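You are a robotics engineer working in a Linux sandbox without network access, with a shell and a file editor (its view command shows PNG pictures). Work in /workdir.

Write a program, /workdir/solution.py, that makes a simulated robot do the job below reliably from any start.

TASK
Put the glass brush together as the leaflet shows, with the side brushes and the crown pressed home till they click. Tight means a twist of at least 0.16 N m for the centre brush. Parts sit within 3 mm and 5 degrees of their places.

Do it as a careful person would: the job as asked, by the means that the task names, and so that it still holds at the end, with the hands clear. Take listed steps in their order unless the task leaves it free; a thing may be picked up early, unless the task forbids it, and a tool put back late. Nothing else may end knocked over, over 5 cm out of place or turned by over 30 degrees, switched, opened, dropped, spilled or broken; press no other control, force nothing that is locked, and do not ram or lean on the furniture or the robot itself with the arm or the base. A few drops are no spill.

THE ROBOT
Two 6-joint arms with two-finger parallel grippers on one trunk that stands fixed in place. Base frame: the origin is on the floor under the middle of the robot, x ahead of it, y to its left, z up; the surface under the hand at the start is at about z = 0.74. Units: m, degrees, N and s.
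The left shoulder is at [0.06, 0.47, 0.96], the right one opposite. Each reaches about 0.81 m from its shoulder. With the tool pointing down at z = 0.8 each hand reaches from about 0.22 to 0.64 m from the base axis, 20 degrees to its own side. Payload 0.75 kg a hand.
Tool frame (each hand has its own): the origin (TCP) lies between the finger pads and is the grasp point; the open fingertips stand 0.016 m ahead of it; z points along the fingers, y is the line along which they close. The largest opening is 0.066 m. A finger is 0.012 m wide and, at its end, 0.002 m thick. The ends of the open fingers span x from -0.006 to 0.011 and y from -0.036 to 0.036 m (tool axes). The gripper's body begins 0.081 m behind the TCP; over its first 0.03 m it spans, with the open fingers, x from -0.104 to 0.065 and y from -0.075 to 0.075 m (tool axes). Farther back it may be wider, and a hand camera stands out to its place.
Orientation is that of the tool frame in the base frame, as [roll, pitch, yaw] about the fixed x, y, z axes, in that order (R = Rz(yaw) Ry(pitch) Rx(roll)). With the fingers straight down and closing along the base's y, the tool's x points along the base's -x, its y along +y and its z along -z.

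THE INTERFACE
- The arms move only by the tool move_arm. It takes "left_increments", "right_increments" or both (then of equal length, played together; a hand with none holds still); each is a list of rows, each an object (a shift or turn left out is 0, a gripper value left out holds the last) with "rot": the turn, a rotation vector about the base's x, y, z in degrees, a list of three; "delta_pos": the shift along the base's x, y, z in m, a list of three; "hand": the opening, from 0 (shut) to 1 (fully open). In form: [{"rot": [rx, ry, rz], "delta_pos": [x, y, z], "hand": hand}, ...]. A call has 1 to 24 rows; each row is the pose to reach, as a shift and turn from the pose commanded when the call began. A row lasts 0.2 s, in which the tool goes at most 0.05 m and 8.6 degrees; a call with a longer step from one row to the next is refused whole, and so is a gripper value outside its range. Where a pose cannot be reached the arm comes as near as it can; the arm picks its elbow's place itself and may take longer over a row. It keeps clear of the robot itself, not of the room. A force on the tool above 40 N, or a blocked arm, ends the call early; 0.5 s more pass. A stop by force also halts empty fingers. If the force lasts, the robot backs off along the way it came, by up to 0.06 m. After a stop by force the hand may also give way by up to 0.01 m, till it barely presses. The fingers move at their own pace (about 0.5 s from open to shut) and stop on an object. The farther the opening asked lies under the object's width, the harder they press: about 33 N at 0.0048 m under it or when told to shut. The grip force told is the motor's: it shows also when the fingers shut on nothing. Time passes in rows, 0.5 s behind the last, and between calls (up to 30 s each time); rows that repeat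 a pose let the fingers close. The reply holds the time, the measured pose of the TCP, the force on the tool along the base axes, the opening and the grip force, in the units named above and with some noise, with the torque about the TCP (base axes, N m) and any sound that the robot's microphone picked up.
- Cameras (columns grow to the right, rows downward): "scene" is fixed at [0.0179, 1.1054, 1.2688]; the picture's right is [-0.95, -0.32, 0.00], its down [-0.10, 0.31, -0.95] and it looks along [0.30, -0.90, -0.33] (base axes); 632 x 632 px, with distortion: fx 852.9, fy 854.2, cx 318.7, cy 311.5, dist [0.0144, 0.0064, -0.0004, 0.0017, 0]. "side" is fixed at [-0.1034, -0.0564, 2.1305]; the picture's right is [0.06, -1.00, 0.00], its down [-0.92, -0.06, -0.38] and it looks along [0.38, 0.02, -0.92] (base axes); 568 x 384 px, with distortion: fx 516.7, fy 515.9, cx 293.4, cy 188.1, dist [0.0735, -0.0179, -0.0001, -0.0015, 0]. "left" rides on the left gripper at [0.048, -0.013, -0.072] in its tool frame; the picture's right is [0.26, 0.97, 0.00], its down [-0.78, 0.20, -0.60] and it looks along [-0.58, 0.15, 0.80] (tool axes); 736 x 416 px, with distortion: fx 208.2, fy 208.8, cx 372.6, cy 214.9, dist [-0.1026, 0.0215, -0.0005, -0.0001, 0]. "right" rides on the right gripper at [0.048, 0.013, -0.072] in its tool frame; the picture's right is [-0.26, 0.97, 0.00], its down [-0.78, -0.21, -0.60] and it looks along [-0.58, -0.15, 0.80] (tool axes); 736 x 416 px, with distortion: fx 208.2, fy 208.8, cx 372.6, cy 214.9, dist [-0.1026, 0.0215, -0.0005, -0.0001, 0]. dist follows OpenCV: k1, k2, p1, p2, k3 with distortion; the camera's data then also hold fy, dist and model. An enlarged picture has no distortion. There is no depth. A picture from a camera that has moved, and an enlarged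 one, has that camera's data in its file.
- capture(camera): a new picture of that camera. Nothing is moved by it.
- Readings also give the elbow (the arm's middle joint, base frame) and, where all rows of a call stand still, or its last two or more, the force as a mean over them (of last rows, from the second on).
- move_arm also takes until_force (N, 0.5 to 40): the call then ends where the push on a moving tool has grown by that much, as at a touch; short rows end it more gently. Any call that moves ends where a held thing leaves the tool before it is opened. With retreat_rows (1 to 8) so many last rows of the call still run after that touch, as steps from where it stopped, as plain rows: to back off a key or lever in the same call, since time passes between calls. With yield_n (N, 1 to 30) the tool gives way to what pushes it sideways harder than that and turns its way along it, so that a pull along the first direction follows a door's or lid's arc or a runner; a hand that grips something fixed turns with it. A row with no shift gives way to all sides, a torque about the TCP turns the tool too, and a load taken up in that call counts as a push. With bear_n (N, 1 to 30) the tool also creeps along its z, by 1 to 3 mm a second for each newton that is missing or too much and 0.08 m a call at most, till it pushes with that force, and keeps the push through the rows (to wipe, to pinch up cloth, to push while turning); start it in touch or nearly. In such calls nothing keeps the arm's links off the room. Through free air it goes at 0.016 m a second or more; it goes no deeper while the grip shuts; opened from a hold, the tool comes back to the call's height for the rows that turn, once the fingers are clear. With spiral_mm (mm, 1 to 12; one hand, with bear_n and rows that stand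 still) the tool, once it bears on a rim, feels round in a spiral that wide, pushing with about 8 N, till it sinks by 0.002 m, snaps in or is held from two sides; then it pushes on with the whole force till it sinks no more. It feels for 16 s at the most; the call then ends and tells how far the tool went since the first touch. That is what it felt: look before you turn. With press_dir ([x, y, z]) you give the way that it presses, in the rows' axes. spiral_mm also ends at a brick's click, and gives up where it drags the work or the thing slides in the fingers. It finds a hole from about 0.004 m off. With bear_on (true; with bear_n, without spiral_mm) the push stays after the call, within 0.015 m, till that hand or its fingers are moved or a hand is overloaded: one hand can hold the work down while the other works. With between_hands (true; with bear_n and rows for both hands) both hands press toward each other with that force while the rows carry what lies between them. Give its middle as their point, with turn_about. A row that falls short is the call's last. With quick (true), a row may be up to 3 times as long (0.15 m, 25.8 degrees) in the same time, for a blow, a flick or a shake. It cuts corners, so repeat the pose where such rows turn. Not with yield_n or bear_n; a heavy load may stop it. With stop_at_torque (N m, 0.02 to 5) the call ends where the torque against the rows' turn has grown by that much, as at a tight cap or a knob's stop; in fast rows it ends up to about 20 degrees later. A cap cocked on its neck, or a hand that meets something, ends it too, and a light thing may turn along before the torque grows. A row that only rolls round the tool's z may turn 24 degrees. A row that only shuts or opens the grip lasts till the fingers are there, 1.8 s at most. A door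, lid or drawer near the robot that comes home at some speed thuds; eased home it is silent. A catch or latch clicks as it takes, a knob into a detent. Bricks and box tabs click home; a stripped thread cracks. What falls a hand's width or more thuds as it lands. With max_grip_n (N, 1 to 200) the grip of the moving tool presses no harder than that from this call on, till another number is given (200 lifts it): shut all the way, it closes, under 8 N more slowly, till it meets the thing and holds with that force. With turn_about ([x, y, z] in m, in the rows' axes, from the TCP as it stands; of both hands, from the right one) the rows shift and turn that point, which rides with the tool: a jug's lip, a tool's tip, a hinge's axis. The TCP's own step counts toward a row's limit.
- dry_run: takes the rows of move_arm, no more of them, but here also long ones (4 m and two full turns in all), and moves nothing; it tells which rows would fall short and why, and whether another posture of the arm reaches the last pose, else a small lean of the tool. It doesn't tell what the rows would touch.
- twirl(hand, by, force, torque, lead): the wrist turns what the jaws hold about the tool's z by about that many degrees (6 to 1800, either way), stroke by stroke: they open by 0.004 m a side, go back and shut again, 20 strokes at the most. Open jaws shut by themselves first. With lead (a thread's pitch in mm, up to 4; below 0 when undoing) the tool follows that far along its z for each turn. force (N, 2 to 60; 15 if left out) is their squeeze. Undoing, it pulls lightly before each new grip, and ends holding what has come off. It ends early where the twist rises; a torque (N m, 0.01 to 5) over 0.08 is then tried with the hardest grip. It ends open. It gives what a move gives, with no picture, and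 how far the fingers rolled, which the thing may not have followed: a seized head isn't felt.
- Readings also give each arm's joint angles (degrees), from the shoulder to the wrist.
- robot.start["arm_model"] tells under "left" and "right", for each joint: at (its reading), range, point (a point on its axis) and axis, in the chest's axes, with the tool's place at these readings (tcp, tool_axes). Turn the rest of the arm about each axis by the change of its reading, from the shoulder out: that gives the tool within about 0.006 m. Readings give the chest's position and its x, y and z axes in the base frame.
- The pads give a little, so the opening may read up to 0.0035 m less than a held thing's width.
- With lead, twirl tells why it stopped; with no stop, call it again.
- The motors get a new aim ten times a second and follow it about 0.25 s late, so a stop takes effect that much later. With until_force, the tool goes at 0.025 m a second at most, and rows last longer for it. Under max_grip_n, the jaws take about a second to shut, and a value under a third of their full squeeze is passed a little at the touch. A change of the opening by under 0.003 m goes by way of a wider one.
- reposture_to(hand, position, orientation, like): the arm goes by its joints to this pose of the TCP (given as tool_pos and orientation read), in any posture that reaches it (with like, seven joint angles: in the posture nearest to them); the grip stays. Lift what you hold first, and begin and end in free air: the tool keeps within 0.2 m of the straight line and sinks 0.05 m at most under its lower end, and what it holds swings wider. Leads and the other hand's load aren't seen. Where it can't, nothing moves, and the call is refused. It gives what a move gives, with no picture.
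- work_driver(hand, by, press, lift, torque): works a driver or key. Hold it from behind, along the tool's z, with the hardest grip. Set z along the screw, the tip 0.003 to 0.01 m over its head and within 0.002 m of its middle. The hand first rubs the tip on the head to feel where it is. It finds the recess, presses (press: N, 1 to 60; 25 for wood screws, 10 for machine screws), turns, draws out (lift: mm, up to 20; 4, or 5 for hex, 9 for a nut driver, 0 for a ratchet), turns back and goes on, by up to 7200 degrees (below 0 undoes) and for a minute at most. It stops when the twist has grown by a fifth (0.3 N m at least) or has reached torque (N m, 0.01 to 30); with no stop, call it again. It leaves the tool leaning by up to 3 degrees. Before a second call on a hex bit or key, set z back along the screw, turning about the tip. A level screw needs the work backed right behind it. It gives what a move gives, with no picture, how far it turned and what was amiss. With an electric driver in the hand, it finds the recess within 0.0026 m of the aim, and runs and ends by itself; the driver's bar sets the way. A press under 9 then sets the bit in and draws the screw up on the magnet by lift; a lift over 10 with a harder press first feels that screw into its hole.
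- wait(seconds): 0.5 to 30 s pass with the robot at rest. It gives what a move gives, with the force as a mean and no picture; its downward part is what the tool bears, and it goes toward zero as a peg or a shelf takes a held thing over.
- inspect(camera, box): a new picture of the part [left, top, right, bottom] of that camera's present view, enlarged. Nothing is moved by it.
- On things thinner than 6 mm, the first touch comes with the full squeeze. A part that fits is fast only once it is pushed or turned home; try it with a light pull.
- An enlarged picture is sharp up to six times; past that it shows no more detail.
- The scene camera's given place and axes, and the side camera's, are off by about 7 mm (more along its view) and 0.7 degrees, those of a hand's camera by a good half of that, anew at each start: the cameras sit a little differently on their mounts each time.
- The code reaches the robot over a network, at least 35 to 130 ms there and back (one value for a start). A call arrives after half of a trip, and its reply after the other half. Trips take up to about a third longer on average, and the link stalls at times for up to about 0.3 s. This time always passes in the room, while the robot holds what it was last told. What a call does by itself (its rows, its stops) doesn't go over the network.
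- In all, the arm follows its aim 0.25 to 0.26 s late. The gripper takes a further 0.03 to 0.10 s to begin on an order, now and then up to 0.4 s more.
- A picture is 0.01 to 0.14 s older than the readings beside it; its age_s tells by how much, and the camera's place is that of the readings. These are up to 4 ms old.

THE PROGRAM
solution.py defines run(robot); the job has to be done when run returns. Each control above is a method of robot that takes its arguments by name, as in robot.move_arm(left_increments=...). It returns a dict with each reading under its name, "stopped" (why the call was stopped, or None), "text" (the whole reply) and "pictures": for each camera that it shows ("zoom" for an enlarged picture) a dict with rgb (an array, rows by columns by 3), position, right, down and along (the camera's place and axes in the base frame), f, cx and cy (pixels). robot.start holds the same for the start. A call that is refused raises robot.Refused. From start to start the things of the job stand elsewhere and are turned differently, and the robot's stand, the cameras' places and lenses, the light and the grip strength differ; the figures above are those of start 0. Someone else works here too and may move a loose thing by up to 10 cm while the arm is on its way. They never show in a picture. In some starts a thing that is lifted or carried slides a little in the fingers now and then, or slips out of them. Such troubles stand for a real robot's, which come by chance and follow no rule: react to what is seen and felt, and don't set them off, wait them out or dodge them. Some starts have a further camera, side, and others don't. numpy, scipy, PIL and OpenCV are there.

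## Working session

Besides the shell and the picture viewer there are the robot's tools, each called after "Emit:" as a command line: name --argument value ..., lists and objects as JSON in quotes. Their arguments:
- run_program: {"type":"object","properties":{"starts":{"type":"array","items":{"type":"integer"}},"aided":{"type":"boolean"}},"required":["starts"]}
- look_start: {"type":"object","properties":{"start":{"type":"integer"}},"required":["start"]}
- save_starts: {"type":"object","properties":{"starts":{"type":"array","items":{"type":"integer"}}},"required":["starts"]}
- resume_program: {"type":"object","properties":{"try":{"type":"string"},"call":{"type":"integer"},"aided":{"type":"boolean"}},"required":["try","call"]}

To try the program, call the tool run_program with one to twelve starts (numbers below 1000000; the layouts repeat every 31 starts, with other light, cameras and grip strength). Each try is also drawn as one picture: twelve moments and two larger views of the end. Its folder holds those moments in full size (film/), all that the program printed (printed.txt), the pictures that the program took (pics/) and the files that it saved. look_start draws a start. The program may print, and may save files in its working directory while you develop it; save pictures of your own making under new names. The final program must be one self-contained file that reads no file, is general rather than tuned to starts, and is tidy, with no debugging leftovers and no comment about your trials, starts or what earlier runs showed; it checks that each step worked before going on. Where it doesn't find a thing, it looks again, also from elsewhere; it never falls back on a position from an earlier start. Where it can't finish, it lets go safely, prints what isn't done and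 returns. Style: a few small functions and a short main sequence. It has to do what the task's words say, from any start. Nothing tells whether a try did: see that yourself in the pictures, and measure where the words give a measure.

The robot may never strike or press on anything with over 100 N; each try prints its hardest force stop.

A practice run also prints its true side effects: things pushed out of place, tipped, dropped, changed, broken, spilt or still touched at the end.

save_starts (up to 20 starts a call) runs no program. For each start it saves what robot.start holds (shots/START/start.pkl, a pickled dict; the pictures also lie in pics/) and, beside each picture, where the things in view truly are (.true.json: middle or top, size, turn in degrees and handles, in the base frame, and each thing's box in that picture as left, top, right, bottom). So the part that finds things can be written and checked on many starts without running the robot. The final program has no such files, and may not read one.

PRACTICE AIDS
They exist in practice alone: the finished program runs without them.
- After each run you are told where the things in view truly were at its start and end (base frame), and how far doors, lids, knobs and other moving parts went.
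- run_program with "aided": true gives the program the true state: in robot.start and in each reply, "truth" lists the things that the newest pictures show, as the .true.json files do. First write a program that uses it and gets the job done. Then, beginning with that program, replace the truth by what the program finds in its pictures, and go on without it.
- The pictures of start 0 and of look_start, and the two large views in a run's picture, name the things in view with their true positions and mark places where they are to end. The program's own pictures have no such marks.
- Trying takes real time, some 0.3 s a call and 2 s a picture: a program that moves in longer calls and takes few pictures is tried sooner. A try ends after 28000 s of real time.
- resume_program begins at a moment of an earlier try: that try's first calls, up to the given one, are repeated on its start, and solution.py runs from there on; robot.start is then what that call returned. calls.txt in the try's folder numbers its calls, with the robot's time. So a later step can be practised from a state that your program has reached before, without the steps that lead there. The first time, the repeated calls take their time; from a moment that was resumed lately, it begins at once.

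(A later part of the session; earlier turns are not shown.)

```bash
cd /workdir && cat src/e_survey.py src/f_route.py
```

```text
# ---------------------------------------------------------------- finding things

def grid(xs, ys, zs):
    return np.stack(np.meshgrid(xs, ys, zs, indexing='ij'), -1)


def overview(cell, count):
    """Wide pictures that together show the whole table and the leaflet from several sides."""
    points = grid(np.linspace(0.24, 0.72, 9), np.linspace(-0.6, 0.48, 19), [0.77, 0.88]).reshape(-1, 3)
    points = points[(points[:, 2] > 0.8) == (points[:, 0] > 0.62)]
    wanted, views = np.ones(len(points)), []
    for arm in cell.arms:
        for _ in range(count):
            targets = points[random.integers(len(points), size=12000)]
            q = cell.viewpoints(arm, targets, (0.3, 0.5), len(targets))
            eyes = arm.tool(q) @ arm.eye
            local = apply(inv(eyes), points)
            arm.camera.pose = np.eye(4)
            seen = arm.camera.project(local)[1] * np.clip(2.5 - 3.5 * norm(local, axis=-1), 0, 1)
            apart = np.min([norm(eyes[:, :3, 3] - v.pose[:3, 3], axis=1) for v in views] + [np.full(len(q), 0.16)], axis=0)
            best = np.argmax(seen @ wanted * (apart + 0.03) / (8 + norm(q - arm.q, axis=1)))
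            cell.travel(arm, q[best])
            views.append(cell.snap(arm))
            wanted *= 1 - 0.6 * seen[best]
        cell.park(arm)
    return views


def sightings(cell, arm, count):
    """The base as one hand's camera sees it from so many different postures."""
    visited, sights, weights = [], [], (2, 2, 2, 1.5, 1.5, 0.7)
    while len(sights) < count:
        if len(visited) > len(sights) + 5:
            raise Trouble('the base is not seen well enough')
        options = cell.viewpoints(arm, cell.base.middle(), (0.24, 0.42))
        options = options[arm.tool(options)[:, 2, 2] < -0.5]
        novelty = cdist(options * weights, np.array(visited or [arm.q]) * weights).min(1)
        visited.append(options[np.argmax(novelty * bool(visited) - 0.25 * norm(options - arm.q, axis=1))])
        cell.travel(arm, visited[-1])
        view = cell.snap(arm, apply(cell.base.pose @ shift(z=0.02), grid([-0.07, 0.07], [-0.07, 0.07], [0]).reshape(-1, 3)))
        arm.told_eye = inv(arm.told_tool) @ view.told
        fit = find_base(view)
        if fit:
            sights.append((arm, view.told, inv(view.pose) @ fit.pose))
    cell.park(arm)
    return sights


def calibrate(cell):
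    """Finds the base, and fits both arms' errors and the base's place to many looks at it."""
    for arm in cell.arms:
        cell.park(arm)
    fits = [fit for fit in map(find_base, overview(cell, 1)) if fit] or [fit for fit in map(find_base, overview(cell, 4)) if fit]
    if not fits:
        raise Trouble('the base is not found')
    rough = levelled(max(fits, key=lambda fit: fit.merit).pose)
    cell.base = Thing('base', rough)
    sights = [sight for k, count in ((0, 8), (1, 9), (0, 1)) for sight in sightings(cell, cell.arms[k], count)]
    sizes = np.tile(np.repeat([1 * DEG, 3 * DEG, 5 * MM, 0.4 * DEG, 4 * MM, 0.4 * DEG], 3), 2)
    noise = np.array([0.4 * MM, 0.4 * MM, 0.6 * MM, 0.1 * DEG, 0.1 * DEG, 0.1 * DEG])

    def misfit(x):
        for arm, errors in zip(cell.arms, np.split(x[:36] * sizes, 2)):
            arm.adjust(errors)
        cell.base.pose = rough @ shift(*x[36:38] * MM) @ turn('z', x[38] * DEG)
        gaps = [inv(arm.camera_pose(told) @ seen) @ cell.base.pose for arm, told, seen in sights]
        return np.r_[np.ravel([untwist(T @ turn('z', np.pi * (T[0, 0] < 0))) / noise for T in gaps]), x[:36]]

    x = least_squares(misfit, least_squares(misfit, np.zeros(39)).x, loss='soft_l1', f_scale=2).x
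    left = abs(misfit(x)[:-36]).reshape(-1, 6)
    DEBUG('calib', np.sqrt((left ** 2).mean(0)), 'max', left.max(0), 'last', left[-1, :2], 'x', abs(x[:36]).max().round(1))
    if np.median(left) > 1.5 or left[:, :2].max() > 8 or abs(x[:36]).max() > 5:
        misfit(np.zeros(39))
        raise Trouble('the looks at the base do not agree')


def find_leaflet(views):
    """The foot of the leaning plane on which the pictures' prints agree best."""
    greys = [np.log(view.image.mean(2) + 20) for view in views]
    prints = [np.clip(cv2.GaussianBlur(g, (0, 0), 1.5) - cv2.GaussianBlur(g, (0, 0), 5), -0.15, 0.15) for g in greys]
    sheet = grid([0], np.arange(-0.5, 0.4, 0.008), np.arange(0.02, 0.29, 0.008))[0]

    def match(x, yaw):
        place = shift(x, 0, TABLE) @ turn('z', yaw)
        pixels, shown = map(np.array, zip(*[view.project(apply(place @ turn('y', LEAN), sheet)) for view in views]))
        values = shown * [view.lookup(image, p) for view, image, p in zip(views, prints, pixels)]
        agree = (values.sum(0) ** 2 - (values ** 2).sum(0)) / (shown.sum(0) * (shown.sum(0) - 1) + 2)
        agree = np.convolve(agree.sum(1), np.hanning(54) ** 0.1, 'same')
        return agree.max(), place @ shift(y=sheet[agree.argmax(), 0, 1])

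    return max((match(x, yaw) for x in np.arange(0.48, 0.8, 0.006) for yaw in np.arange(-20, 21, 2) * DEG),
               key=lambda found: found[0])[1]


def colour_evidence(views, colour, points):
    """How well the pictures agree that points have a colour (1) instead of being empty (-1)."""
    votes, count = np.zeros(points.shape[:-1], np.float32), 2
    for view in views:
        pixels, shown = view.project(points)
        vote = np.where(view.mask(colour), 1, np.any([view.mask(other) for other in HUES], 0) - 1.0)
        votes, count = votes + shown * view.lookup(vote, pixels), count + shown
    return votes / count


def resting_poses(thing):
    """The ways in which a thing may stand, lie or lean on the table, with its middle over the origin."""
    yaws = turn('z', np.arange(0, 360, 10) * DEG)
    if thing.name == 'base':
        return shift(z=TABLE) @ yaws
    if thing.name == 'guide ring':
        return shift(z=TABLE + 7 * MM) @ yaws[:9]
    lying = [shift(z=TABLE + max(3 * MM + thing.radius, 6 * MM + np.sin(rise) * thing.length / 2)) @ yaws
             @ turn('x', np.pi / 2 - rise) @ shift(z=-thing.length / 2) for rise in (0, 20 * DEG, 42 * DEG)]
    if thing.name == 'crown':
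        lying = [[shift(z=TABLE + 3 * MM + thing.length) @ turn('x', np.pi)], lying[0][::4]]
    return np.vstack([[shift(z=TABLE + 3 * MM)], *lying])


def resting_guesses(thing, T):
    """Guesses, with their slack, for a thing that is not held and is roughly at a pose."""
    plumb, free = (6, 6, 3, 0.2, 0.2, 1), (6, 6, 6, 6, 6, 1)
    if thing.name == 'base':
        return [(levelled(T) @ turn('z', yaw * DEG), (5, 5, 0.5, 0.15, 0.15, 8)) for yaw in (0, -18, 18, -36, 36, -54, 54, -72, 72, 90)]
    if thing.name == 'guide ring':
        return [(T @ turn('z', yaw * DEG), (6, 6, 6, 6, 6, 10)) for yaw in (0, 15, -15, 30, -30, 45)]
    if thing.name == 'crown':
        others = shift(*along(T, thing.length / 2)[:2]) @ resting_poses(thing)
        return [(each, plumb if each[2, 2] > 0.97 else free) for each in (others[0], T, *others[1:])]
    if T[2, 2] > 0.97:
        return [(shift(*along(T, thing.length / 2)[:2], T[2, 3]), plumb)]
    bristles = max((size for _, size in thing.shape), key=lambda size: size[4])
    return [(T, free), (T @ shift(z=bristles[2] + bristles[3]) @ turn('x', np.pi), free)]


def likely_poses(cell, views, thing):
    """Yields the poses in which a thing's colours are best met in the pictures, place by place."""
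    step, low = 6 * MM, TABLE + 6 * MM
    space = grid(np.arange(0.15, 0.8, step), np.arange(-0.75, 0.6, step), np.arange(low, 0.92, step))
    taken = np.any([cell.from_leaflet(space) < 5 * MM] + [other.distance(space) < 5 * MM for other in cell.beside(thing)], 0)
    bulk = grid(*[np.arange(-0.078, 0.079, step)] * 2, np.arange(0.004, min(thing.length, 0.17), step)).reshape(-1, 3)
    poses, scores = resting_poses(thing), []
    for colour in {colour for colour, _ in thing.shape} & set(HUES):
        core = bulk[thing.distance(bulk, np.eye(4), colour) < -2 * MM]
        if len(core):
            evidence = np.where(taken, -0.3, colour_evidence(views, colour, space)).astype(np.float32)
            core = apply(poses, core[np.linspace(0, len(core) - 1, 60).astype(int)])
            cells = np.rint((core - (0, 0, low)) / step).astype(int).clip(-99, space.shape[2] - 1)
            scores.append([np.mean([np.roll(evidence[:, :, k], (-i, -j), (0, 1)) for i, j, k in each], 0) for each in cells])
    scores = np.mean(scores, 0)
    while scores.max() > 0.05:
        k, i, j = np.unravel_index(scores.argmax(), scores.shape)
        yield shift(*space[i, j, 0, :2]) @ poses[k]
        scores[:, norm(space[:, :, 0, :2] - space[i, j, 0, :2], axis=-1) < 0.04] = -1


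def find(cell, views, thing, least=0.3):
    """Seeks a thing where it was last and then wherever its colours are; tells if it was found."""
    last, best = [] if thing.pose is None else [thing.pose], None
    twins = [other for other in cell.beside(thing) if other.name == thing.name]
    for guess in itertools.chain(last, itertools.islice(likely_poses(cell, views, thing), 4)):
        middle = along(guess, thing.length / 2)
        near = sorted(views, key=lambda view: norm(view.pose[:3, 3] - middle) + (not view.project(middle)[1]))
        fit = best_fit(near[:4], thing.shape, resting_guesses(thing, guess), cell.beside(thing), 10)
        DEBUG(' find', thing.name[:6], len(views), along(fit.pose, thing.length / 2) / MM, 'up%.2f s%.2f %.0f' % (fit.pose[2, 2], fit.score, fit.support))
        SHOWN(thing, near[:4], fit)
        taken = any(twin.distance(along(fit.pose, thing.length / 2)[None]) < 0 for twin in twins)
        if fit.score > (best.score + 0.1 if best else least) and fit.support > 30 and not taken:
            best = fit
        if best and best.score > least + 0.08:
            break
    if best:
        thing.pose = best.pose
    return bool(best)


def survey(cell):
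    """Finds the leaflet, the base and all parts that are neither held nor mounted, in new pictures."""
    held = [arm.held for arm in cell.arms if arm.held]
    missing = [part for part in cell.parts if part not in held]
    cell.floor, cell.loose, views = HIGH, list(held), []
    for _ in range(3):
        views += overview(cell, 4)
        KEEP(views)
        if cell.leaflet_width > 1:
            cell.leaflet, cell.leaflet_width = find_leaflet(views), 0.48
        if find(cell, views, cell.base):
            for part in sorted(missing, key=lambda part: part.pose is None):
                if find(cell, views, part):
                    cell.loose.append(part)
                    missing.remove(part)
            if not missing:
                break
    cell.floor = LOW


# ---------------------------------------------------------------- grasps and routes

Grasp = namedtuple('Grasp', 'pose width cost mounts')
BACK = 35 * MM
DETOUR = 8  # the cost of putting a part down to take it anew


def grasps(height, width, depth, tilts, mounts=True, out=0, turns=(0,)):
    """Grasps at a height on a part's axis (mm), with the tool leaning away from that axis by the tilts."""
    return [Grasp(turn('z', a * DEG) @ shift(0, out * MM, height * MM) @ turn('y', tilt * DEG) @ turn('x', np.pi)
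                  @ turn('z', flip) @ shift(-2 * MM, 0, -depth * MM), width * MM, abs(tilt) / 90 * mounts, mounts)
            for tilt in tilts for flip in (0, np.pi) for a in turns]


TILTS = np.r_[0:50:5, 50:91:10]
SIDE_GRASPS = grasps(129, 18, 8, TILTS) + grasps(66, 45, 9, range(50, 131, 10), False)
GRASPS = {
    'centre brush': grasps(151, 29, 7, TILTS) + grasps(80, 53, 9, range(50, 131, 10), False),
    'crown': grasps(8, 30, 12, TILTS) + grasps(8, 30, 12, range(100, 161, 15), False),
    'red brush': SIDE_GRASPS,
    'blue brush': SIDE_GRASPS,
    'guide ring': grasps(6, 10, 12, range(-40, 41, 10), out=58, turns=(25, 35, 45, 55, 65)),
}


def spins(thing):
    """The turns about its axis that leave a part as it was."""
    return turn('z', np.arange(0, 360, 90 if thing.name == 'guide ring' else 6) * DEG)


def spread(thing, width):
    """How far the fingers open to pass round a part."""
    return min(width + (12 if thing.name == 'guide ring' else 18) * MM, OPEN)


def strain(cell, arm, thing, T, gap, rise):
    """How hard it is to work at these tool poses: to be there, back off and rise; infinite if impossible."""
    q = arm.solve(np.array([T, T @ shift(z=-BACK), shift(z=rise) @ T]))
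    slack = np.where(abs(T[..., 2, 1]) < 0.3, leeway(q).min(0), -1)
    free = np.full(slack.shape, -1.0)
    if (slack > 1 * DEG).any():
        free[slack > 1 * DEG] = cell.clearance(arm, q[:, slack > 1 * DEG], gap, ignore=thing, floor=TABLE - 4 * MM).min(0)
    return np.where(free > 0, 4 * DEG / abs(slack) + 2 * MM / abs(free), np.inf)


def winding(arm, T):
    """A small cost for tool poses that twist the wrist far."""
    return 0.02 * abs(arm.solve(T)[:, [3, 5]]).sum(1)


def easiest(cell, arm, thing, place, grasp, rise):
    """The strain and the tool's pose for the best turn of a grasp about a part that is at a place."""
    T = place @ spins(thing) @ grasp.pose
    costs = strain(cell, arm, thing, T, spread(thing, grasp.width), rise)
    costs += 0.5 * (1 + T[:, 2, 2]) * (place[2, 2] < 0.9) + winding(arm, T)
    return costs.min(), T[costs.argmin()]


def mountings(cell, thing, seat):
    """The arms and grasps that can set a part on its seat, with their costs, the best first."""
    found = [(grasp.cost + easiest(cell, arm, thing, seat, grasp, 45 * MM)[0], arm, grasp)
             for arm in cell.arms for grasp in GRASPS[thing.name] if grasp.mounts]
    return sorted((each for each in found if each[0] < np.inf), key=lambda each: each[0])


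def free_turns(thing, held_at, grasp):
    """The tool poses of a grasp, in the part's frame, that keep clear of a hand that holds it already."""
    T = spins(thing)[::3] @ grasp.pose
    ours, theirs = (np.vstack([finger_balls(gap), PALM_BALLS]) for gap in (OPEN, spread(thing, grasp.width)))
    gaps = [cdist(apply(held_at, ours[:, :3]), apply(each, theirs[:, :3])) - theirs[:, 3] - ours[:, 3:] for each in T]
    return T[np.min(gaps, axis=(1, 2)) > 18 * MM]


def heir(ends, giver, thing, held_at):
    """The cost and the grasp with which the other hand best takes a part over, if it can."""
    return next(((cost + 0.7, grasp) for cost, arm, grasp in ends
                 if arm is not giver and len(free_turns(thing, held_at, grasp)) > 3), (DETOUR, None))


def plan(cell, thing, seat):
    """The best way to a seat (or just aside): its cost, and the arm, grasp and tool pose that take the part."""
    ends, routes = [] if seat is None else mountings(cell, thing, seat), [(np.inf, None, None, None)]
    for arm, grasp in itertools.product(cell.arms, GRASPS[thing.name]):
        cost, T = easiest(cell, arm, thing, thing.pose, grasp, 50 * MM)
        if cost < np.inf:
            direct = [onward for onward, who, how in ends if who is arm and how is grasp]
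            onward = min(direct, default=DETOUR) if grasp.mounts else heir(ends, arm, thing, grasp.pose)[0]
            routes.append((cost + onward, arm, grasp, T))
    return min(routes, key=lambda route: route[0])


def meeting(cell, giver, grasp):
    """The joint angles of both arms at which the other hand can take a held part by this grasp."""
    taker, thing, count = cell.other(giver), giver.held, 20000
    places = frames(unit(random.normal(0, 1, (count, 3)) + UP), random.normal(0, 1, (count, 3)))
    places[:, :3, 3] = random.uniform((0.25, -0.2, 0.88), (0.45, 0.2, 1.1), (count, 3))
    places = places[leeway(giver.solve(places @ inv(giver.grasp))) > 12 * DEG][:1500]
    giving, turns = giver.solve(places @ inv(giver.grasp)), free_turns(thing, inv(giver.grasp), grasp)
    taking = taker.solve(places[:, None] @ turns)
    slack = np.minimum(leeway(giving)[:, None], leeway(taking))
    merit = np.minimum(slack, 25 * DEG) + (0.2 * places[:, 2, 2] - 0.5 * places[:, 2, 3])[:, None]
    for i, j in zip(*np.unravel_index(np.argsort(-merit, axis=None)[:400], merit.shape)):
        (ours, sizes), (theirs, radii) = giver.balls(giving[i]), taker.balls(taking[i, j], spread(thing, grasp.width))
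        free = min(cell.clearance(giver, giving[i], load=cell.load(giver)), cell.clearance(taker, taking[i, j], ignore=thing))
        if slack[i, j] > 10 * DEG and free > 50 * MM and (cdist(ours, theirs) - radii - sizes[:, None]).min() > 17 * MM:
            return giving[i], taking[i, j]
    raise Trouble(f'the hands cannot meet to pass the {thing.name}')
```

```bash
cd /workdir && cat src/g_work.py; cat dev/debug.py dev/wrap.py
```

```text
# ---------------------------------------------------------------- taking, passing and putting down

def refit(cell, thing, views, guesses, reach=8):
    """Corrects a thing's pose by new pictures; tells if they show it."""
    fit = best_fit(views, thing.shape, guesses, cell.beside(thing), reach)
    SEEN(thing, views, fit)
    if fit.score > 0.37:
        thing.pose = fit.pose
    return fit.score > 0.37


def check_base(cell, views):
    if not refit(cell, cell.base, views, resting_guesses(cell.base, cell.base.pose)):
        raise Trouble('the base has moved')


def locate(cell, arm, thing):
    cell.park(cell.other(arm))
    if not find(cell, cell.look(arm, thing), thing, 0.42):
        thing.pose = None
        cell.loose.remove(thing)
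        raise Trouble(f'the {thing.name} is not where it was seen')


def close_on(cell, arm, thing, grasp, T):
    """Brings the open hand before a part, sees that it is still there, and grips it."""
    arm.gap = spread(thing, grasp.width)
    cell.approach(arm, T @ shift(z=-BACK))
    views = [cell.snap(arm, thing.marks())]
    fit = Fit(views, thing.shape, thing.pose, (1, 1, 1, 0.2, 0.2, 0.5), 5, cell.beside(thing))
    SEEN(thing, views, fit)
    if fit.score < 0.36 and fit.count > 30:
        raise Trouble(f'the {thing.name} has moved')
    T, thing.pose = fit.pose @ inv(thing.pose) @ T, fit.pose
    arm.glide(T, 3, 8 * MM)
    grip = inv(arm.tool()) @ thing.pose
    width = arm.grip(0)
    STATE(arm, 'grip', T)
    if not grasp.width - 6 * MM < width < grasp.width + 9 * MM:
        back_off(arm, spread(thing, max(width, grasp.width)))
        raise Trouble(f'the fingers missed the {thing.name}')
    arm.held, arm.grasp, arm.width, arm.mounts = thing, grip, width, grasp.mounts


def back_off(arm, gap):
    arm.held = None
    arm.grip(gap)
    arm.glide(arm.tool() @ shift(z=-BACK), pace=8 * MM)


def let_go(arm):
    arm.ease()
    back_off(arm, spread(arm.held, arm.width) - 2 * MM)


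def take(cell, thing, seat=None):
    """Picks a part up with a grasp that leads on to its seat; returns the arm, or None if there is no way."""
    locate(cell, plan(cell, thing, seat)[1] or cell.arms[int(thing.middle()[1] < 0)], thing)
    cost, arm, grasp, T = plan(cell, thing, seat)
    if arm:
        cell.park(cell.other(arm))
        DEBUG('take', thing.name, arm.side, round(np.arccos(-grasp.pose[2, 2]) / DEG), grasp.mounts, 'cost %.2f' % cost)
        close_on(cell, arm, thing, grasp, T)
        arm.glide(shift(z=50 * MM) @ T, pace=8 * MM)
        cell.withdraw(arm)
    return arm


def make_room(cell, thing):
    """Puts aside the nearest loose part that can be taken."""
    others = [other for other in cell.loose if other is not thing]
    for other in sorted(others, key=lambda other: other.distance(thing.marks()).min())[:3]:
        arm = take(cell, other)
        if arm:
            return put_down(cell, arm)


def measure_held(cell, arm, also=()):
    """The free hand looks how a part lies in the other one, where it may have slid or swung."""
    thing, pads = arm.held, arm.tool() @ shift(z=8 * MM)
    slips = [pads @ turn('y', swing * DEG) @ shift(x * MM, 0, z * MM) @ inv(pads)
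             for x, z in ((0, 0), (0, 10), (10, 0), (-10, 0)) for swing in (0, 10, -10, 22, -22, 40, -40)]
    for _ in range(2):
        if not arm.holds():
            raise Trouble(f'the {thing.name} has slipped out')
        views = cell.look(cell.other(arm), thing, also)
        if refit(cell, thing, views, [(slip @ thing.pose, (6, 6, 6, 4, 4, 3)) for slip in slips]):
            arm.grasp = inv(arm.tool()) @ thing.pose
            return views
    put_down(cell, arm)
    raise Trouble(f'the {thing.name} is not seen in the hand')


def hand_over(cell, giver, seat):
    thing, taker = giver.held, cell.other(giver)
    grasp = heir(mountings(cell, thing, seat), giver, thing, inv(giver.grasp))[1]
    if not grasp:
        put_down(cell, giver)
        raise Trouble(f'the {taker.side} hand cannot take the {thing.name} over')
    DEBUG('pass', round(np.arccos(-grasp.pose[2, 2]) / DEG))
    giving, taking = meeting(cell, giver, grasp)
    cell.park(taker)
    cell.travel(giver, giving)
    measure_held(cell, giver)
    close_on(cell, taker, thing, grasp, nearest(thing.pose @ spins(thing) @ grasp.pose, taker.tool(taking)))
    let_go(giver)
    cell.park(giver)
    return taker


def put_down(cell, arm):
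    """Sets a held part on a free spot of the table, as low as the grasp allows, and a short part upright."""
    thing, gap, count = arm.held, spread(arm.held, arm.width), 5000
    yaw, tilt, roll = random.uniform(-1, 1, (3, count)) * np.array([[180], [80], [12]]) * DEG
    T = turn('z', yaw) @ turn('y', tilt) @ turn('x', np.pi + roll)
    skin = np.vstack([cell.load(arm), finger_balls(gap)])
    T[:, 2, 3] = TABLE - (T[:, 2, :3] @ skin[:, :3].T - skin[:, 3]).min(1)
    T[:, :2, 3] = random.uniform((0.28, -0.45), (0.52, 0.45), (count, 2))
    places = T @ arm.grasp
    points = apply(places, apply(inv(thing.pose), thing.marks()))
    free = np.min([other.distance(points) for other in cell.beside(thing)] + [cell.from_leaflet(points)], axis=(0, 2))
    fall = along(places, thing.length / 2)[:, 2] - TABLE + 0.1 * (thing.length < 0.1) * np.arccos(places[:, 2, 2].clip(-1, 1))
    costs = strain(cell, arm, thing, T, gap, 50 * MM) + 0.08 / np.maximum(free, 1e-9) + 60 * fall + 3 * abs(T[:, 1, 3])
    if costs.min() > 100:
        raise Trouble(f'no spot to put the {thing.name} down')
    DEBUG('put down', places[costs.argmin()][:3, 2:].T, 'cost %.1f' % costs.min())
    cell.park(cell.other(arm))
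    cell.approach(arm, shift(z=40 * MM) @ T[costs.argmin()])
    arm.glide(T[costs.argmin()], pace=4 * MM, learn=0)
    let_go(arm)


# ---------------------------------------------------------------- mounting

STROKE_STEP = 7.2


def seat_of(cell, step):
    return cell.base.pose @ shift(*step.seat)


def above_seat(cell, thing, step):
    """How high a part stands over its seat; infinite if it is beside it or askew."""
    T = inv(seat_of(cell, step)) @ thing.pose
    askew = norm(along(T, thing.length / 2)[:2]) > 3.5 * MM or abs(T[2, 2]) < np.cos(4 * DEG)
    return np.inf if askew else along(T, thing.length / 2)[2] - thing.length / 2


def press(arm, T, clicks):
    """Leans on the part from the shoulder, newton by newton, till it is home; tells if it is."""
    for _ in range(10 if clicks else 4):
        if arm.clicked if clicks else arm.tool()[2, 3] < T[2, 3] + 1.5 * MM:
            return True
        if arm.command([arm.aim + SHOULDER * norm(chain(arm.q)[2][:2, 3]) * DEG], rest=2):
            break
        STATE(arm, 'press', T)
    return arm.clicked or arm.tool()[2, 3] < T[2, 3] + (1 if clicks else 6) * MM


def dip(arm, T):
    """Lowers a held part through a tool pose by the shoulder alone, whose arc is steady; tells if it got by."""
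    q, foot = arm.solve(T), arm.grasp[:3, 3]
    sink = SHOULDER / norm(apply(inv(arm.mount) @ T, foot)[:2])
    for _ in range(10):
        arm.glide(arm.tool(q - 5 * MM * sink))
        crossing = arm.q + sink * apply(arm.tool() - T, foot)[2]
        miss = norm(apply(arm.tool(crossing) - T, foot))
        DEBUG('   miss %.1f' % (miss / MM), (arm.tool() - T)[:3, 3] / MM)
        if miss < 0.7 * MM and norm(arm.q - q + 5 * MM * sink) < 1 * DEG:
            break
    arm.drive([crossing + depth * MM * sink for depth in (-2, 1, 4, 7)], learn=0)
    STATE(arm, 'dip', T)
    return arm.tool()[2, 3] < T[2, 3] - 2.5 * MM


def set_in(cell, arm, step):
    """Carries the held part over its seat, lines it up by the other hand's pictures, and sets it home."""
    thing, hover = arm.held, shift(z=step.entry + 18 * MM)
    for attempt in range(6):
        options = seat_of(cell, step) @ spins(thing) @ inv(arm.grasp)
        costs = strain(cell, arm, thing, options, spread(thing, arm.width), 45 * MM) + winding(arm, options)
        if costs.min() == np.inf:
            break
        T = options[np.argmin(costs + (attempt > 0) * norm(options - arm.tool(), axis=(1, 2)))]
        cell.park(cell.other(arm))
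        cell.approach(arm, hover @ T)
        check_base(cell, measure_held(cell, arm, [cell.base.marks(seat_of(cell, step)[:3, 3])]))
        T = nearest(seat_of(cell, step) @ spins(thing) @ inv(arm.grasp), arm.tool())
        if leeway(arm.solve(T)) < 0 or norm((hover @ T - arm.tool())[:2, 3]) > 12 * MM:
            continue
        arm.clicked = False
        for miss in np.r_[[[0, 0]], random.normal(0, 0.8 * MM, (2, 2))]:
            if dip(arm, shift(*miss, step.entry) @ T):
                arm.glide(T, pace=3 * MM, learn=0)
                STATE(arm, 'down', T)
                if arm.tool()[2, 3] < T[2, 3] + step.entry - 4 * MM and press(arm, T, step.clicks):
                    return let_go(arm)
                break
        arm.ease()
        arm.glide(hover @ T, pace=4 * MM)
    put_down(cell, arm)
    raise Trouble(f'the {thing.name} does not go in')


def push_home(cell, thing, step):
    """Grips a part that stands in its seat and presses it home."""
    for _, arm, grasp in mountings(cell, thing, thing.pose)[:1]:
        cell.park(cell.other(arm))
        close_on(cell, arm, thing, grasp, easiest(cell, arm, thing, thing.pose, grasp, 45 * MM)[1])
        arm.clicked = False
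        press(arm, shift(z=-above_seat(cell, thing, step)) @ arm.tool(), step.clicks)
        let_go(arm)
        return arm
    raise Trouble(f'no hand can press the {thing.name} home')


def check_seat(cell, thing, step, arm):
    """Looks if a part that was let go sits on its seat."""
    views = cell.look(arm, thing, [cell.base.marks(thing.middle())])
    check_base(cell, views)
    slack = (1, 1, 5, 5, 5, 1) if thing.name == 'guide ring' else (1, 1, 5, 0.7, 0.7, 1)
    thing.pose = seat_of(cell, step)
    seen = refit(cell, thing, views, [(thing.pose, slack), (shift(z=6 * MM) @ thing.pose, slack)], 6)
    DEBUG('  above seat %.1f' % (above_seat(cell, thing, step) / MM))
    if not seen or above_seat(cell, thing, step) > 2.5 * MM:
        raise Trouble(f'the {thing.name} is not on its seat')


def stroke_plan(cell, brush):
    """The arm and the tool's poses, about the brush's foot, of the longest easy clockwise stroke."""
    turns, options = turn('z', np.arange(0, -360, -STROKE_STEP) * DEG), []
    for arm, grasp in itertools.product(cell.arms, grasps(150, 29, 6, (0, 10, 20, 30, 45))):
        ways = turns @ grasp.pose @ shift(2 * MM)
        costs = strain(cell, arm, brush, shift(*brush.pose[:3, 3]) @ ways, spread(brush, grasp.width), 0)
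        for count in (19, 14, 10):
            worst = np.max([np.roll(costs, -k) for k in range(count)], axis=0)
            options.append((worst.min() + grasp.cost + 9 / count, arm, np.roll(ways, -worst.argmin(), 0)[:count]))
    cost, arm, way = min(options, key=lambda option: option[0])
    if cost == np.inf:
        raise Trouble('no hand can turn the centre brush')
    DEBUG('strokes', arm.side, round(np.arccos(-way[0, 2, 2]) / DEG), len(way))
    return arm, way


def grip_head(cell, arm, brush, seat, start):
    """Sees where the base has got to and grips the centre brush's head."""
    whole = cell.base.joined(brush, seat)
    views = [cell.snap(arm, cell.base.marks())]
    fit = best_fit(views, whole.shape, resting_guesses(whole, whole.pose))
    SEEN(whole, views, fit)
    if fit.score < 0.4:
        raise Trouble('the base has moved')
    cell.base.pose, brush.pose = fit.pose, shift(*apply(fit.pose, seat))
    arm.glide(brush.pose @ start, 3, 8 * MM)
    if not 24 * MM < arm.grip(0) < 34 * MM:
        back_off(arm, 46 * MM)
        raise Trouble('the fingers missed the centre brush')


def tighten(arm, path):
    """Turns on in small steps, bearing down, till the twist is well over what is asked; tells if it is."""
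    for q in np.vstack([between(a, b, 2 * DEG) for a, b in zip(path[:4], path[1:5])]):
        arm.drive([q], 0, True)
        DEBUG('   tighten', 'M %.2f' % -(arm.read('moment') @ arm.tool()[:3, 2]), 'F', arm.read('force'), (q - arm.q) / DEG, 'w%.1f' % (arm.read('width') / MM))
        if -arm.read('moment') @ arm.tool()[:3, 2] > TIGHT:
            return True
    return False


def screw_home(cell, brush):
    """Turns the centre brush in, stroke by stroke, and tightens it once its twist has ended a stroke."""
    arm, way = stroke_plan(cell, brush)
    height, turned, stopped, tight, arm.gap = brush.pose[2, 3] - TABLE, 0, False, False, 46 * MM
    cell.park(cell.other(arm))
    cell.approach(arm, shift(*brush.pose[:3, 3]) @ way[0] @ shift(z=-BACK))
    while not tight and turned < 5 * 360:
        grip_head(cell, arm, brush, np.array([0, 0, max(height - PITCH * turned / 360, SCREWED_HOME)]), way[0])
        path = arm.solve(brush.pose @ way)
        if stopped:
            stopped, tight = False, tighten(arm, path)
        else:
            stopped = arm.drive(path[1:], 0, True, stop_at_torque=0.22)
        reached = norm(path - arm.q, axis=1).argmin()
        turned += STROKE_STEP * max(reached, 1)
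        DEBUG('  stroke', STROKE_STEP * reached, 'M', arm.read('moment').round(2).tolist(), 'F', arm.read('force'), (arm.tool() - brush.pose @ way[reached])[:3, 3] / MM, stopped and stopped[:20])
        arm.ease()
        arm.grip(46 * MM)
        arm.drive(path[reached::-1])
    back_off(arm, 46 * MM)
    if not tight:
        raise Trouble('the centre brush does not get tight')
    return arm


def choose(cell, step):
    """The loose part for a step; of two alike, the one that leaves the easier way for both."""
    parts = [part for part in cell.loose if part.name == step.name]
    if not parts:
        raise Trouble(f'the {step.name} is not found')
    opposite = cell.base.pose @ shift(*step.seat * (-1, -1, 1))
    return min(parts, key=lambda part: -1 if above_seat(cell, part, step) < step.entry or len(parts) == 1 else
               plan(cell, part, seat_of(cell, step))[0]
               + sum(min(plan(cell, other, opposite)[0], 5) for other in parts if other is not part))


def bring(cell, step):
    """Gets a step's part into its seat from whatever state it is in; returns it and the arm that did it."""
    arm = next((arm for arm in cell.arms if arm.held), None)
    thing = arm.held if arm else choose(cell, step)
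    if not arm and above_seat(cell, thing, step) < step.entry - 4 * MM:
        return thing, push_home(cell, thing, step)
    arm = arm or take(cell, thing, seat_of(cell, step))
    if not arm:
        make_room(cell, thing)
        raise Trouble(f'no hand could get at the {thing.name}')
    if not arm.mounts:
        arm = hand_over(cell, arm, seat_of(cell, step))
    set_in(cell, arm, step)
    return thing, arm


def mount(cell, step):
    """Does one step of the leaflet and checks it."""
    thing, arm = bring(cell, step)
    cell.park(arm)
    check_seat(cell, thing, step, cell.other(arm))
    if thing.name == 'centre brush':
        step = step._replace(seat=np.array([0, 0, SCREWED_HOME]))
        check_seat(cell, thing, step, screw_home(cell, thing))
    cell.base = cell.base.joined(thing, step.seat)
    cell.loose.remove(thing)
    cell.parts.remove(thing)


# ---------------------------------------------------------------- the job

def regain(cell):
    """After a trouble: sees what the hands still hold, brings them clear and looks the table over."""
    for arm in cell.arms:
        if arm.held and (not arm.holds() or cell.other(arm).held and not arm.mounts):
            back_off(arm, spread(arm.held, arm.width))
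    for arm in cell.arms:
        cell.park(arm)
    survey(cell)


def persist(cell, action, recovery, tries):
    for attempt in range(tries):
        try:
            if attempt:
                recovery(cell)
            return action(cell)
        except (Trouble, cell.robot.Refused) as trouble:
            print(f'Trouble: {trouble}.')
    raise Trouble('giving up')


def retire(cell):
    for arm in cell.arms:
        if arm.held and arm.holds():
            put_down(cell, arm)
    for arm in cell.arms:
        cell.park(arm)


def run(robot):
    cell, steps = Cell(robot), list(STEPS)
    try:
        persist(cell, calibrate, retire, 3)
        persist(cell, survey, retire, 2)
        while steps:
            persist(cell, lambda cell: mount(cell, steps[0]), regain, 6)
            print(f'The {steps.pop(0).name} is mounted.')
    except Trouble:
        print('Not mounted:', ', '.join(step.name for step in steps))
    with contextlib.suppress(Trouble):
        persist(cell, retire, lambda cell: None, 3)


# ---- development helpers
import pickle, time, traceback
np.set_printoptions(precision=1, suppress=True, linewidth=170)
LOG = []
def DEBUG(*a):
    print(*a)
def SAVE():
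    pickle.dump(LOG, open('log.pkl', 'wb'))
def truth_of(robot, name, reply=None):
    return [t for t in (reply or robot.start).get('truth', []) if t['name'] == name]
def keep(view, tag, **kw):
    LOG.append(dict(tag=tag, image=np.clip(view.image, 0, 255).astype(np.uint8), cover=cv2.imencode('.png', np.clip(view.cover * 1e4, 0, 65000).astype(np.uint16))[1], pose=view.pose, told=view.told, focal=view.focal, centre=view.centre, lens=view.lens, **kw))
CALLS = []
def TRACE(arm, control, options):
    r = arm.reading
    CALLS.append(dict(side=arm.side, control=control, options=options, t=r['t'], q=arm.q, aim=arm.aim.copy(), force=arm.read('force'), moment=arm.read('moment'),
        width=arm.read('width'), grip=arm.read('gripper_force'), stopped=r['stopped'], text=r['text'], tool=arm.tool()))
def SAVE():
    pickle.dump(LOG, open('log.pkl', 'wb')); pickle.dump(CALLS, open('calls.pkl', 'wb'))
def extra(arm):
    import re
    return ' | '.join(l for l in arm.reading['text'].split('\n') if not re.match(r'\s*(left_|right_|chest|t:)', l) and l.strip() and 'joints allow' not in l)[:300]
def cached(cell, path):
    c = pickle.load(open(path, 'rb'))
    for arm, e, x in zip(cell.arms, np.split(c['err'], 2), c['eyes']):
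        arm.told_eye = x; arm.adjust(e)
    return c
def truth_pose(t):
    T = pose(position=t['centre']) @ turn('z', t['yaw'] * DEG)
    return T
def SEEN(thing, views, fit):
    d = untwist(inv(thing.pose) @ fit.pose)
    print(' see', thing.name[:6], len(views), 'mid', (along(fit.pose, thing.length / 2) - thing.middle()) / MM, 'rot', d[3:] / DEG, 's%.2f n%d' % (fit.score, fit.count))
    for v in views:
        if not hasattr(v, 'kept'): v.kept = len(LOG); keep(v, thing.name, items=[], call=len(CALLS))
        LOG[v.kept]['items'].append((thing.name, fit.pose))
def STATE(arm, tag, goal=None):
    e = (arm.tool() - goal)[:3, 3] / MM if goal is not None else arm.tool()[:3, 3] / MM
    print(' ', tag, 't%.0f' % arm.reading['t'], e, 'F', arm.read('force'), 'w%.1f' % (arm.read('width') / MM), extra(arm))
def KEEP(views):
    for v in views:
        if not hasattr(v, 'kept'): v.kept = len(LOG); keep(v, 'wide', items=[], call=len(CALLS))
def SEEN(thing, views, fit):
    d = untwist(inv(thing.pose) @ fit.pose)
    print(' see', thing.name[:6], len(views), 'mid', (along(fit.pose, thing.length / 2) - thing.middle()) / MM, 'rot', d[3:] / DEG, 's%.2f n%d' % (fit.score, fit.count))
    for v in views:
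        if not hasattr(v, 'kept'): v.kept = len(LOG); keep(v, thing.name, items=[], call=len(CALLS))
        LOG[v.kept]['items'].append((thing.shape, fit.pose))
def extra(arm):
    import re
    return ' | '.join(l for l in arm.reading['text'].split('\n') if not re.match(r'\s*(left_|right_|chest|t:|stops so far)', l) and l.strip() and 'joints allow' not in l)[:200]
def keep(view, tag, **kw):
    LOG.append(dict(tag=tag, jpg=cv2.imencode('.jpg', np.clip(view.image, 0, 255).astype(np.uint8), [cv2.IMWRITE_JPEG_QUALITY, 97, cv2.IMWRITE_JPEG_SAMPLING_FACTOR, cv2.IMWRITE_JPEG_SAMPLING_FACTOR_444])[1], cover=cv2.imencode('.png', np.clip(view.cover * 1e4, 0, 65000).astype(np.uint16))[1], pose=view.pose, told=view.told, focal=view.focal, centre=view.centre, lens=view.lens, **kw))
def SHOWN(thing, views, fit):
    for v in views:
        if not hasattr(v, 'kept'): v.kept = len(LOG); keep(v, thing.name, items=[], call=len(CALLS))
        LOG[v.kept]['items'].append((thing.shape, fit.pose))
import builtins
LINES = []; BRIEF = []
def print(*a):
    s = ' '.join(str(x) for x in a); t = CALLS[-1]['t'] if CALLS else 0
    LINES.append('%4.0f c%d v%d %s' % (t, len(CALLS), len(LOG), s))
    if s.startswith(('Trouble', 'Not m', 'Traceback')): BRIEF.append('%.0f %s' % (t, s[-300:]))
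_run, _mount, _survey = run, mount, survey
def checkpoint(cell, tag):
    STATES.append(dict(tag=tag, call=len(CALLS), t=cell.reading['t'], arms=[{k: v for k, v in a.__dict__.items() if k in ('zeros', 'mount', 'eye', 'told_eye', 'aim', 'gap')} for a in cell.arms],
        base=(cell.base.pose, cell.base.shape), loose=[(t.name, t.pose) for t in cell.loose], leaflet=cell.leaflet))
STATES = []
def mount(cell, step):
    checkpoint(cell, step.name); _mount(cell, step)
def run(robot):
    t0 = time.process_time()
    try: _run(robot)
    except Exception: print(traceback.format_exc())
    open('lines.txt', 'w').write('\n'.join(LINES) + '\n'); SAVE(); pickle.dump(STATES, open('states.pkl', 'wb'))
    builtins.print('mounted', sum('is mounted' in l for l in LINES), 'cpu %.0f' % (time.process_time() - t0), '|', ' '.join(BRIEF)[:600])
```

```bash
cd /workdir && for d in runs/019_start*; do echo "== $d"; grep -E "tighten|strokes" $d/lines.txt | cut -c1-150 | tail -8; done
```

```text
== runs/019_start101
 395 c95 v15 strokes right 0 19
 568 c166 v25    tighten M 0.41 F [ 0.7 -1.6 15.2] [ 0.  -0.   0.2  0.2 -0.1  1.4] w28.8
== runs/019_start11
 408 c102 v15 strokes right 20 19
 602 c183 v25    tighten M 0.16 F [12.9 12.6  8.5] [-0.   0.1  0.4 -0.1 -0.4  0.7] w28.9
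 604 c184 v25    tighten M 0.25 F [13.6 12.5  8.6] [-0.   0.   0.5 -0.  -0.5  0.9] w28.9
 605 c185 v25    tighten M 0.21 F [-4.6 -4.3 -0.6] [ 0.1  0.2  0.1 -0.3 -0.1  1. ] w28.9
 606 c186 v25    tighten M 0.39 F [9.8 9.1 5.8] [ 0.1 -0.2  0.9 -0.3 -0.9  1.4] w28.9
== runs/019_start15
 424 c102 v15 strokes right 0 19
 614 c178 v25    tighten M 0.24 F [11.2 11.6  9.4] [ 0.   0.3 -0.1 -0.   0.1  1.2] w28.6
 615 c179 v25    tighten M 0.34 F [ -7.8 -12.2   9.1] [ 0.   0.3 -0.1  0.1  0.1  1.2] w28.6
 617 c180 v25    tighten M 0.42 F [ -9.5 -14.7   8. ] [ 0.   0.3 -0.1  0.1  0.2  1.4] w28.6
== runs/019_start32
 491 c128 v18 strokes right 20 19
 676 c204 v28    tighten M 0.29 F [3.6 1.7 3.2] [-0.   0.1  0.1 -0.3 -0.1  1. ] w28.5
 678 c205 v28    tighten M 0.40 F [14.2 10.7  8. ] [ 0.  -0.2  0.7 -0.4 -0.6  1.4] w28.5
== runs/019_start33
 592 c182 v25    tighten M 0.33 F [ -9.3 -10.5   7.3] [ 0.1 -0.   1.7  0.2 -1.2  1.7] w28.8
 593 c183 v25    tighten M 0.30 F [ 6.3  2.7 18.4] [ 0.1 -0.   1.6  0.3 -1.1  1.4] w28.8
 594 c184 v25    tighten M 0.34 F [ 6.   1.2 19. ] [ 0.2 -0.   1.7  0.2 -1.1  1.4] w28.8
 596 c185 v25    tighten M 0.24 F [-3.1 -6.1 11.8] [ 0.2 -0.   1.7  0.4 -1.1  1. ] w28.6
 597 c186 v25    tighten M 0.28 F [-0.3 -3.7 14.3] [ 0.2 -0.   1.7  0.5 -1.   0.9] w28.3
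 599 c187 v25    tighten M 0.30 F [ 8.7  3.9 15.9] [ 0.2 -0.1  1.7  0.5 -1.   1.2] w28.3
 600 c188 v25    tighten M 0.30 F [13.   8.  16.2] [ 0.3  0.2  1.2  0.4 -0.5  1.6] w28.2
 601 c189 v25    tighten M 0.37 F [-6.9 -9.9 10.7] [ 0.3  0.2  1.2  0.5 -0.5  1.4] w28.3
== runs/019_start38
 406 c93 v15 strokes right 0 19
 588 c163 v25    tighten M 0.35 F [ -8.5 -10.1   6.2] [ 0.   0.1 -0.1  0.1  0.1  1.2] w28.8
 590 c164 v25    tighten M 0.35 F [-8.1 -8.9  4.8] [ 0.   0.1  0.  -0.   0.   1.5] w28.8
 591 c165 v25    tighten M 0.32 F [ -8.4 -11.    5.4] [-0.  -0.   0.2  0.1 -0.2  1.5] w28.8
 592 c166 v25    tighten M 0.41 F [-3.1 -3.8  8.2] [ 0.  -0.   0.2  0.1 -0.3  1.8] w28.8
== runs/019_start4
 393 c101 v15 strokes right 0 19
 569 c173 v25    tighten M 0.24 F [ 1.8  0.1 11.1] [0.1 0.3 0.1 0.1 0.  1.2] w28.6
 570 c174 v25    tighten M 0.40 F [-3.9 -7.6  5.9] [ 0.   0.2  0.1  0.2 -0.1  1.5] w28.5
== runs/019_start41
 412 c99 v15 strokes right 0 19
 601 c176 v25    tighten M 0.34 F [ 9.   7.8 18.8] [ 0.   0.1  0.  -0.1  0.1  1.1] w28.5
 602 c177 v25    tighten M 0.22 F [-14.4 -15.2   6.9] [ 0.   0.   0.2  0.1 -0.1  1. ] w28.5
 604 c178 v25    tighten M 0.37 F [ 6.3  5.7 18.1] [ 0.  -0.   0.3  0.1 -0.1  1.3] w28.5
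== runs/019_start43
 404 c97 v15 strokes right 0 19
 609 c179 v26    tighten M 0.36 F [-10.7 -15.4  -0.9] [ 0.1  0.1  0.1  0.2 -0.2  1.5] w28.7
 610 c180 v26    tighten M 0.37 F [-11.9 -15.8  -0.3] [ 0.1  0.   0.2  0.2 -0.3  1.4] w28.7
 612 c181 v26    tighten M 0.55 F [-10.5 -14.8   1.2] [ 0.  -0.1  0.3  0.2 -0.5  1.9] w28.7
== runs/019_start68
 641 c197 v28    tighten M 0.14 F [1.  0.5 2.5] [-0.2  0.2  0.2 -0.3 -0.1  0.5] w28.5
 642 c198 v28    tighten M 0.21 F [10.3  9.4  7.3] [-0.1 -0.   0.5 -0.5 -0.4  0.9] w28.5
 644 c199 v28    tighten M 0.25 F [9.5 7.2 7.7] [-0.1 -0.1  0.7 -0.6 -0.6  1.3] w28.5
 645 c200 v28    tighten M 0.27 F [9.5 8.1 7.2] [-0.1 -0.   0.5 -0.6 -0.4  1.1] w28.5
 647 c201 v28    tighten M 0.31 F [8.6 7.6 6.3] [-0.1 -0.1  0.7 -0.5 -0.6  1.2] w28.5
 648 c202 v28    tighten M 0.31 F [11.4  7.5  6.8] [-0.2 -0.1  0.6 -0.3 -0.5  1.3] w28.5
 649 c203 v28    tighten M 0.31 F [11.8 11.8  5.5] [-0.2  0.1  0.2 -0.5 -0.1  1.6] w28.5
 651 c204 v28    tighten M 0.38 F [12.1 11.3  6.4] [-0.1  0.   0.4 -0.7 -0.3  2.1] w28.5
```

```bash
cd /workdir && grep -nE "stroke|see base|see centre|tighten|take|dip|down|press|above" runs/019_start68/lines.txt | cut -c1-170 | head -60; for d in runs/019_start*; do echo $d $(grep -c ' dip ' $d/lines.txt) $(grep -c ' miss ' $d/lines.txt) $(tail -1 $d/lines.txt | cut -c1-30); done
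```

```text
11: 327 c71 v10 take centre brush right 20 True cost 0.57
12: 338 c74 v10  see centre 1 mid [-0.5 -0.4  0.3] rot [ 0.  -0.1 -0. ] s0.73 n232
14: 373 c85 v11  see centre 2 mid [ 1.2 -0.4  0.3] rot [0.3 0.1 0. ] s0.60 n571
15: 373 c85 v13  see base 2 mid [ 0.8 -0.3 -0.2] rot [-0.   0.2  0.1] s0.64 n601
17: 377 c87 v13   dip t377 [-0.5  0.3 -5.4] F [ 1.5  1.1 -1.7] w28.5 
18: 379 c88 v13   down t379 [-0.3  0.2 -0.2] F [12.7 13.7  6.1] w28.5 
19: 410 c97 v13  see base 2 mid [ 0.1 -0.3 -0.1] rot [-0.1 -0.   0. ] s0.76 n625
20: 410 c97 v15  see centre 2 mid [ 0.2 -0.   0.1] rot [ 0.  -0.1  0. ] s0.56 n591
21: 410 c97 v15   above seat 0.1
22: 410 c97 v15 strokes right 30 14
23: 429 c102 v15  see base 1 mid [-0.5  0.3  0. ] rot [ 0.  -0.3  0.1] s0.77 n332
24: 443 c107 v16   stroke 93.60000000000001 M [0.11, -0.27, 0.24] F [ -7.8 -13.    6.5] [1.2 0.1 1.3] None
25: 450 c110 v16  see base 1 mid [ 0.2 -0.   0.1] rot [-0.   0.1 -0. ] s0.72 n339
26: 460 c115 v17   stroke 93.60000000000001 M [0.44, -0.19, 0.17] F [-12.7 -20.    4.1] [-0.7  0.6 -3.1] None
27: 466 c118 v17  see base 1 mid [ 0.2 -0.3 -0.2] rot [-0.1 -0.1 -0. ] s0.72 n361
28: 475 c122 v18   stroke 93.60000000000001 M [0.28, -0.01, 0.21] F [-11.  -18.5   6.7] [-0.2  0.9 -0.4] None
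29: 482 c125 v18  see base 1 mid [-0.1  0.3 -0.1] rot [-0.  0.  0.] s0.72 n365
30: 494 c130 v19   stroke 93.60000000000001 M [0.26, -0.23, 0.2] F [-12.9 -17.9   7. ] [-3.8  3.6  0.1] None
31: 501 c133 v19  see base 1 mid [-2.3  3.5  0.1] rot [ 0.  -0.  -2.9] s0.73 n363
32: 514 c138 v20   stroke 93.60000000000001 M [0.24, -0.05, 0.18] F [ -9.7 -16.6   7.5] [1.8 0.4 1.1] None
33: 521 c141 v20  see base 1 mid [ 0.1 -0.   0.1] rot [-0.   0.   0.1] s0.72 n355
34: 532 c146 v21   stroke 93.60000000000001 M [0.29, -0.02, 0.18] F [-11.9 -19.2   4.6] [ 0.6  0.5 -0.1] None
35: 538 c149 v21  see base 1 mid [-0.1 -0.2 -0.1] rot [-0. -0.  0.] s0.72 n359
36: 546 c152 v22   stroke 93.60000000000001 M [0.26, 0.01, 0.18] F [-13.7 -21.5   6.4] [-0.3  1.6  0.6] None
37: 553 c155 v22  see base 1 mid [-0.4  1.1 -0. ] rot [-0.  -0.  -0.8] s0.75 n361
38: 560 c158 v23   stroke 93.60000000000001 M [0.18, 0.07, 0.17] F [-12.9 -18.9   6.5] [-1.3  1.8 -0.3] None
39: 567 c161 v23  see base 1 mid [-0.7  1.5  0. ] rot [ 0.1  0.  -1.1] s0.76 n335
40: 574 c164 v24   stroke 93.60000000000001 M [0.27, 0.04, 0.19] F [-11.2 -18.7   5.1] [-0.2  0.6 -0.5] None
41: 582 c167 v24  see base 1 mid [-0.2  0.   0. ] rot [-0.   0.1 -0.1] s0.74 n360
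42: 592 c172 v25   stroke 93.60000000000001 M [0.49, -0.1, 0.18] F [-12.5 -17.    4. ] [-4.1  6.   0.4] None
43: 599 c175 v25  see base 1 mid [-3.2  5.8 -0.1] rot [ 0.  -0.1 -4.6] s0.73 n372
44: 606 c178 v26   stroke 93.60000000000001 M [0.23, -0.06, 0.21] F [-10.1 -18.1   4.7] [-2.1  2.7 -0.8] None
45: 613 c181 v26  see base 1 mid [-1.2  2.7 -0.1] rot [ 0.   0.  -2.1] s0.74 n369
46: 622 c185 v27   stroke 64.8 M [-0.39, -0.11, -0.36] F [1.2 4.9 5.2] [ 0.3  0.4 -0.1] stopped in row 10 (r
47: 627 c188 v27  see base 1 mid [ 0.6 -0.9  0.2] rot [-0.1 -0.   0.6] s0.72 n337
48: 635 c193 v28    tighten M 0.07 F [9.3 6.2 8.8] [-0.1 -0.   0.6 -0.2 -0.5  0.2] w28.5
49: 637 c194 v28    tighten M 0.15 F [10.3  6.4  7.3] [ 0.  -0.   0.6 -0.4 -0.7  0.8] w28.5
50: 638 c195 v28    tighten M 0.15 F [11.4  6.6  7.8] [-0.   0.1  0.3 -0.4 -0.3  0.6] w28.5
51: 640 c196 v28    tighten M 0.14 F [12.2  8.6  7.1] [-0.1  0.   0.5 -0.4 -0.3  0.5] w28.5
52: 641 c197 v28    tighten M 0.14 F [1.  0.5 2.5] [-0.2  0.2  0.2 -0.3 -0.1  0.5] w28.5
53: 642 c198 v28    tighten M 0.21 F [10.3  9.4  7.3] [-0.1 -0.   0.5 -0.5 -0.4  0.9] w28.5
54: 644 c199 v28    tighten M 0.25 F [9.5 7.2 7.7] [-0.1 -0.1  0.7 -0.6 -0.6  1.3] w28.5
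55: 645 c200 v28    tighten M 0.27 F [9.5 8.1 7.2] [-0.1 -0.   0.5 -0.6 -0.4  1.1] w28.5
56: 647 c201 v28    tighten M 0.31 F [8.6 7.6 6.3] [-0.1 -0.1  0.7 -0.5 -0.6  1.2] w28.5
57: 648 c202 v28    tighten M 0.31 F [11.4  7.5  6.8] [-0.2 -0.1  0.6 -0.3 -0.5  1.3] w28.5
58: 649 c203 v28    tighten M 0.31 F [11.8 11.8  5.5] [-0.2  0.1  0.2 -0.5 -0.1  1.6] w28.5
59: 651 c204 v28    tighten M 0.38 F [12.1 11.3  6.4] [-0.1  0.   0.4 -0.7 -0.3  2.1] w28.5
60: 651 c204 v28   stroke 14.4 M [-0.2, 0.45, 0.68] F [12.1 11.3  6.4] [-1.7  2.7  3. ] False
61: 676 c213 v28  see base 2 mid [-1.2  1.9  0.1] rot [ 0.1  0.2 -1.4] s0.72 n608
62: 676 c213 v30  see centre 2 mid [0.1 0.2 0. ] rot [0. 0. 0.] s0.57 n587
63: 676 c213 v30   above seat 0.0
66: 698 c217 v32 take crown right 30 True cost 1.37
70: 738 c229 v35  see base 2 mid [0.8 0.1 0.6] rot [ 0.   0.2 -0.3] s0.64 n781
75: 747 c234 v35   dip t747 [-0.1 -0.3 -6.5] F [-1.4 -0.9 -2.1] w30.9 
76: 749 c235 v35   down t749 [0.7 0.  4.5] F [1.  1.2 0.8] w30.9 
77: 750 c236 v35   press t750 [ 0.7 -0.1  4.3] F [-1.5 -2.6  3.3] w30.9 
78: 751 c237 v35   press t751 [0.8 0.2 1.5] F [-9.1 -9.9 -0.7] w30.9 
79: 753 c238 v35   press t753 [1.  0.6 0.8] F [ -9.9 -12.9   3.3] w30.9 heard: snap
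80: 784 c248 v35  see base 2 mid [-0.1 -0.2 -0.7] rot [ 0.1 -0.   0.2] s0.71 n684
82: 784 c248 v37   above seat 0.9
runs/019_start101 7 23 1312 c406 v72 The guide ring i
runs/019_start11 7 31 1502 c460 v75 The guide ring i
runs/019_start15 11 28 1415 c429 v72 The guide ring i
runs/019_start32 12 43 1600 c477 v79 The guide ring i
runs/019_start33 7 32 1390 c434 v72 The guide ring i
runs/019_start38 7 10 1456 c419 v75 The guide ring i
runs/019_start4 7 41 1312 c410 v69 The guide ring i
runs/019_start41 7 23 1414 c434 v75 The guide ring i
runs/019_start43 8 28 1559 c464 v83 The guide ring i
runs/019_start68 11 44 1471 c467 v77 The guide ring i
```

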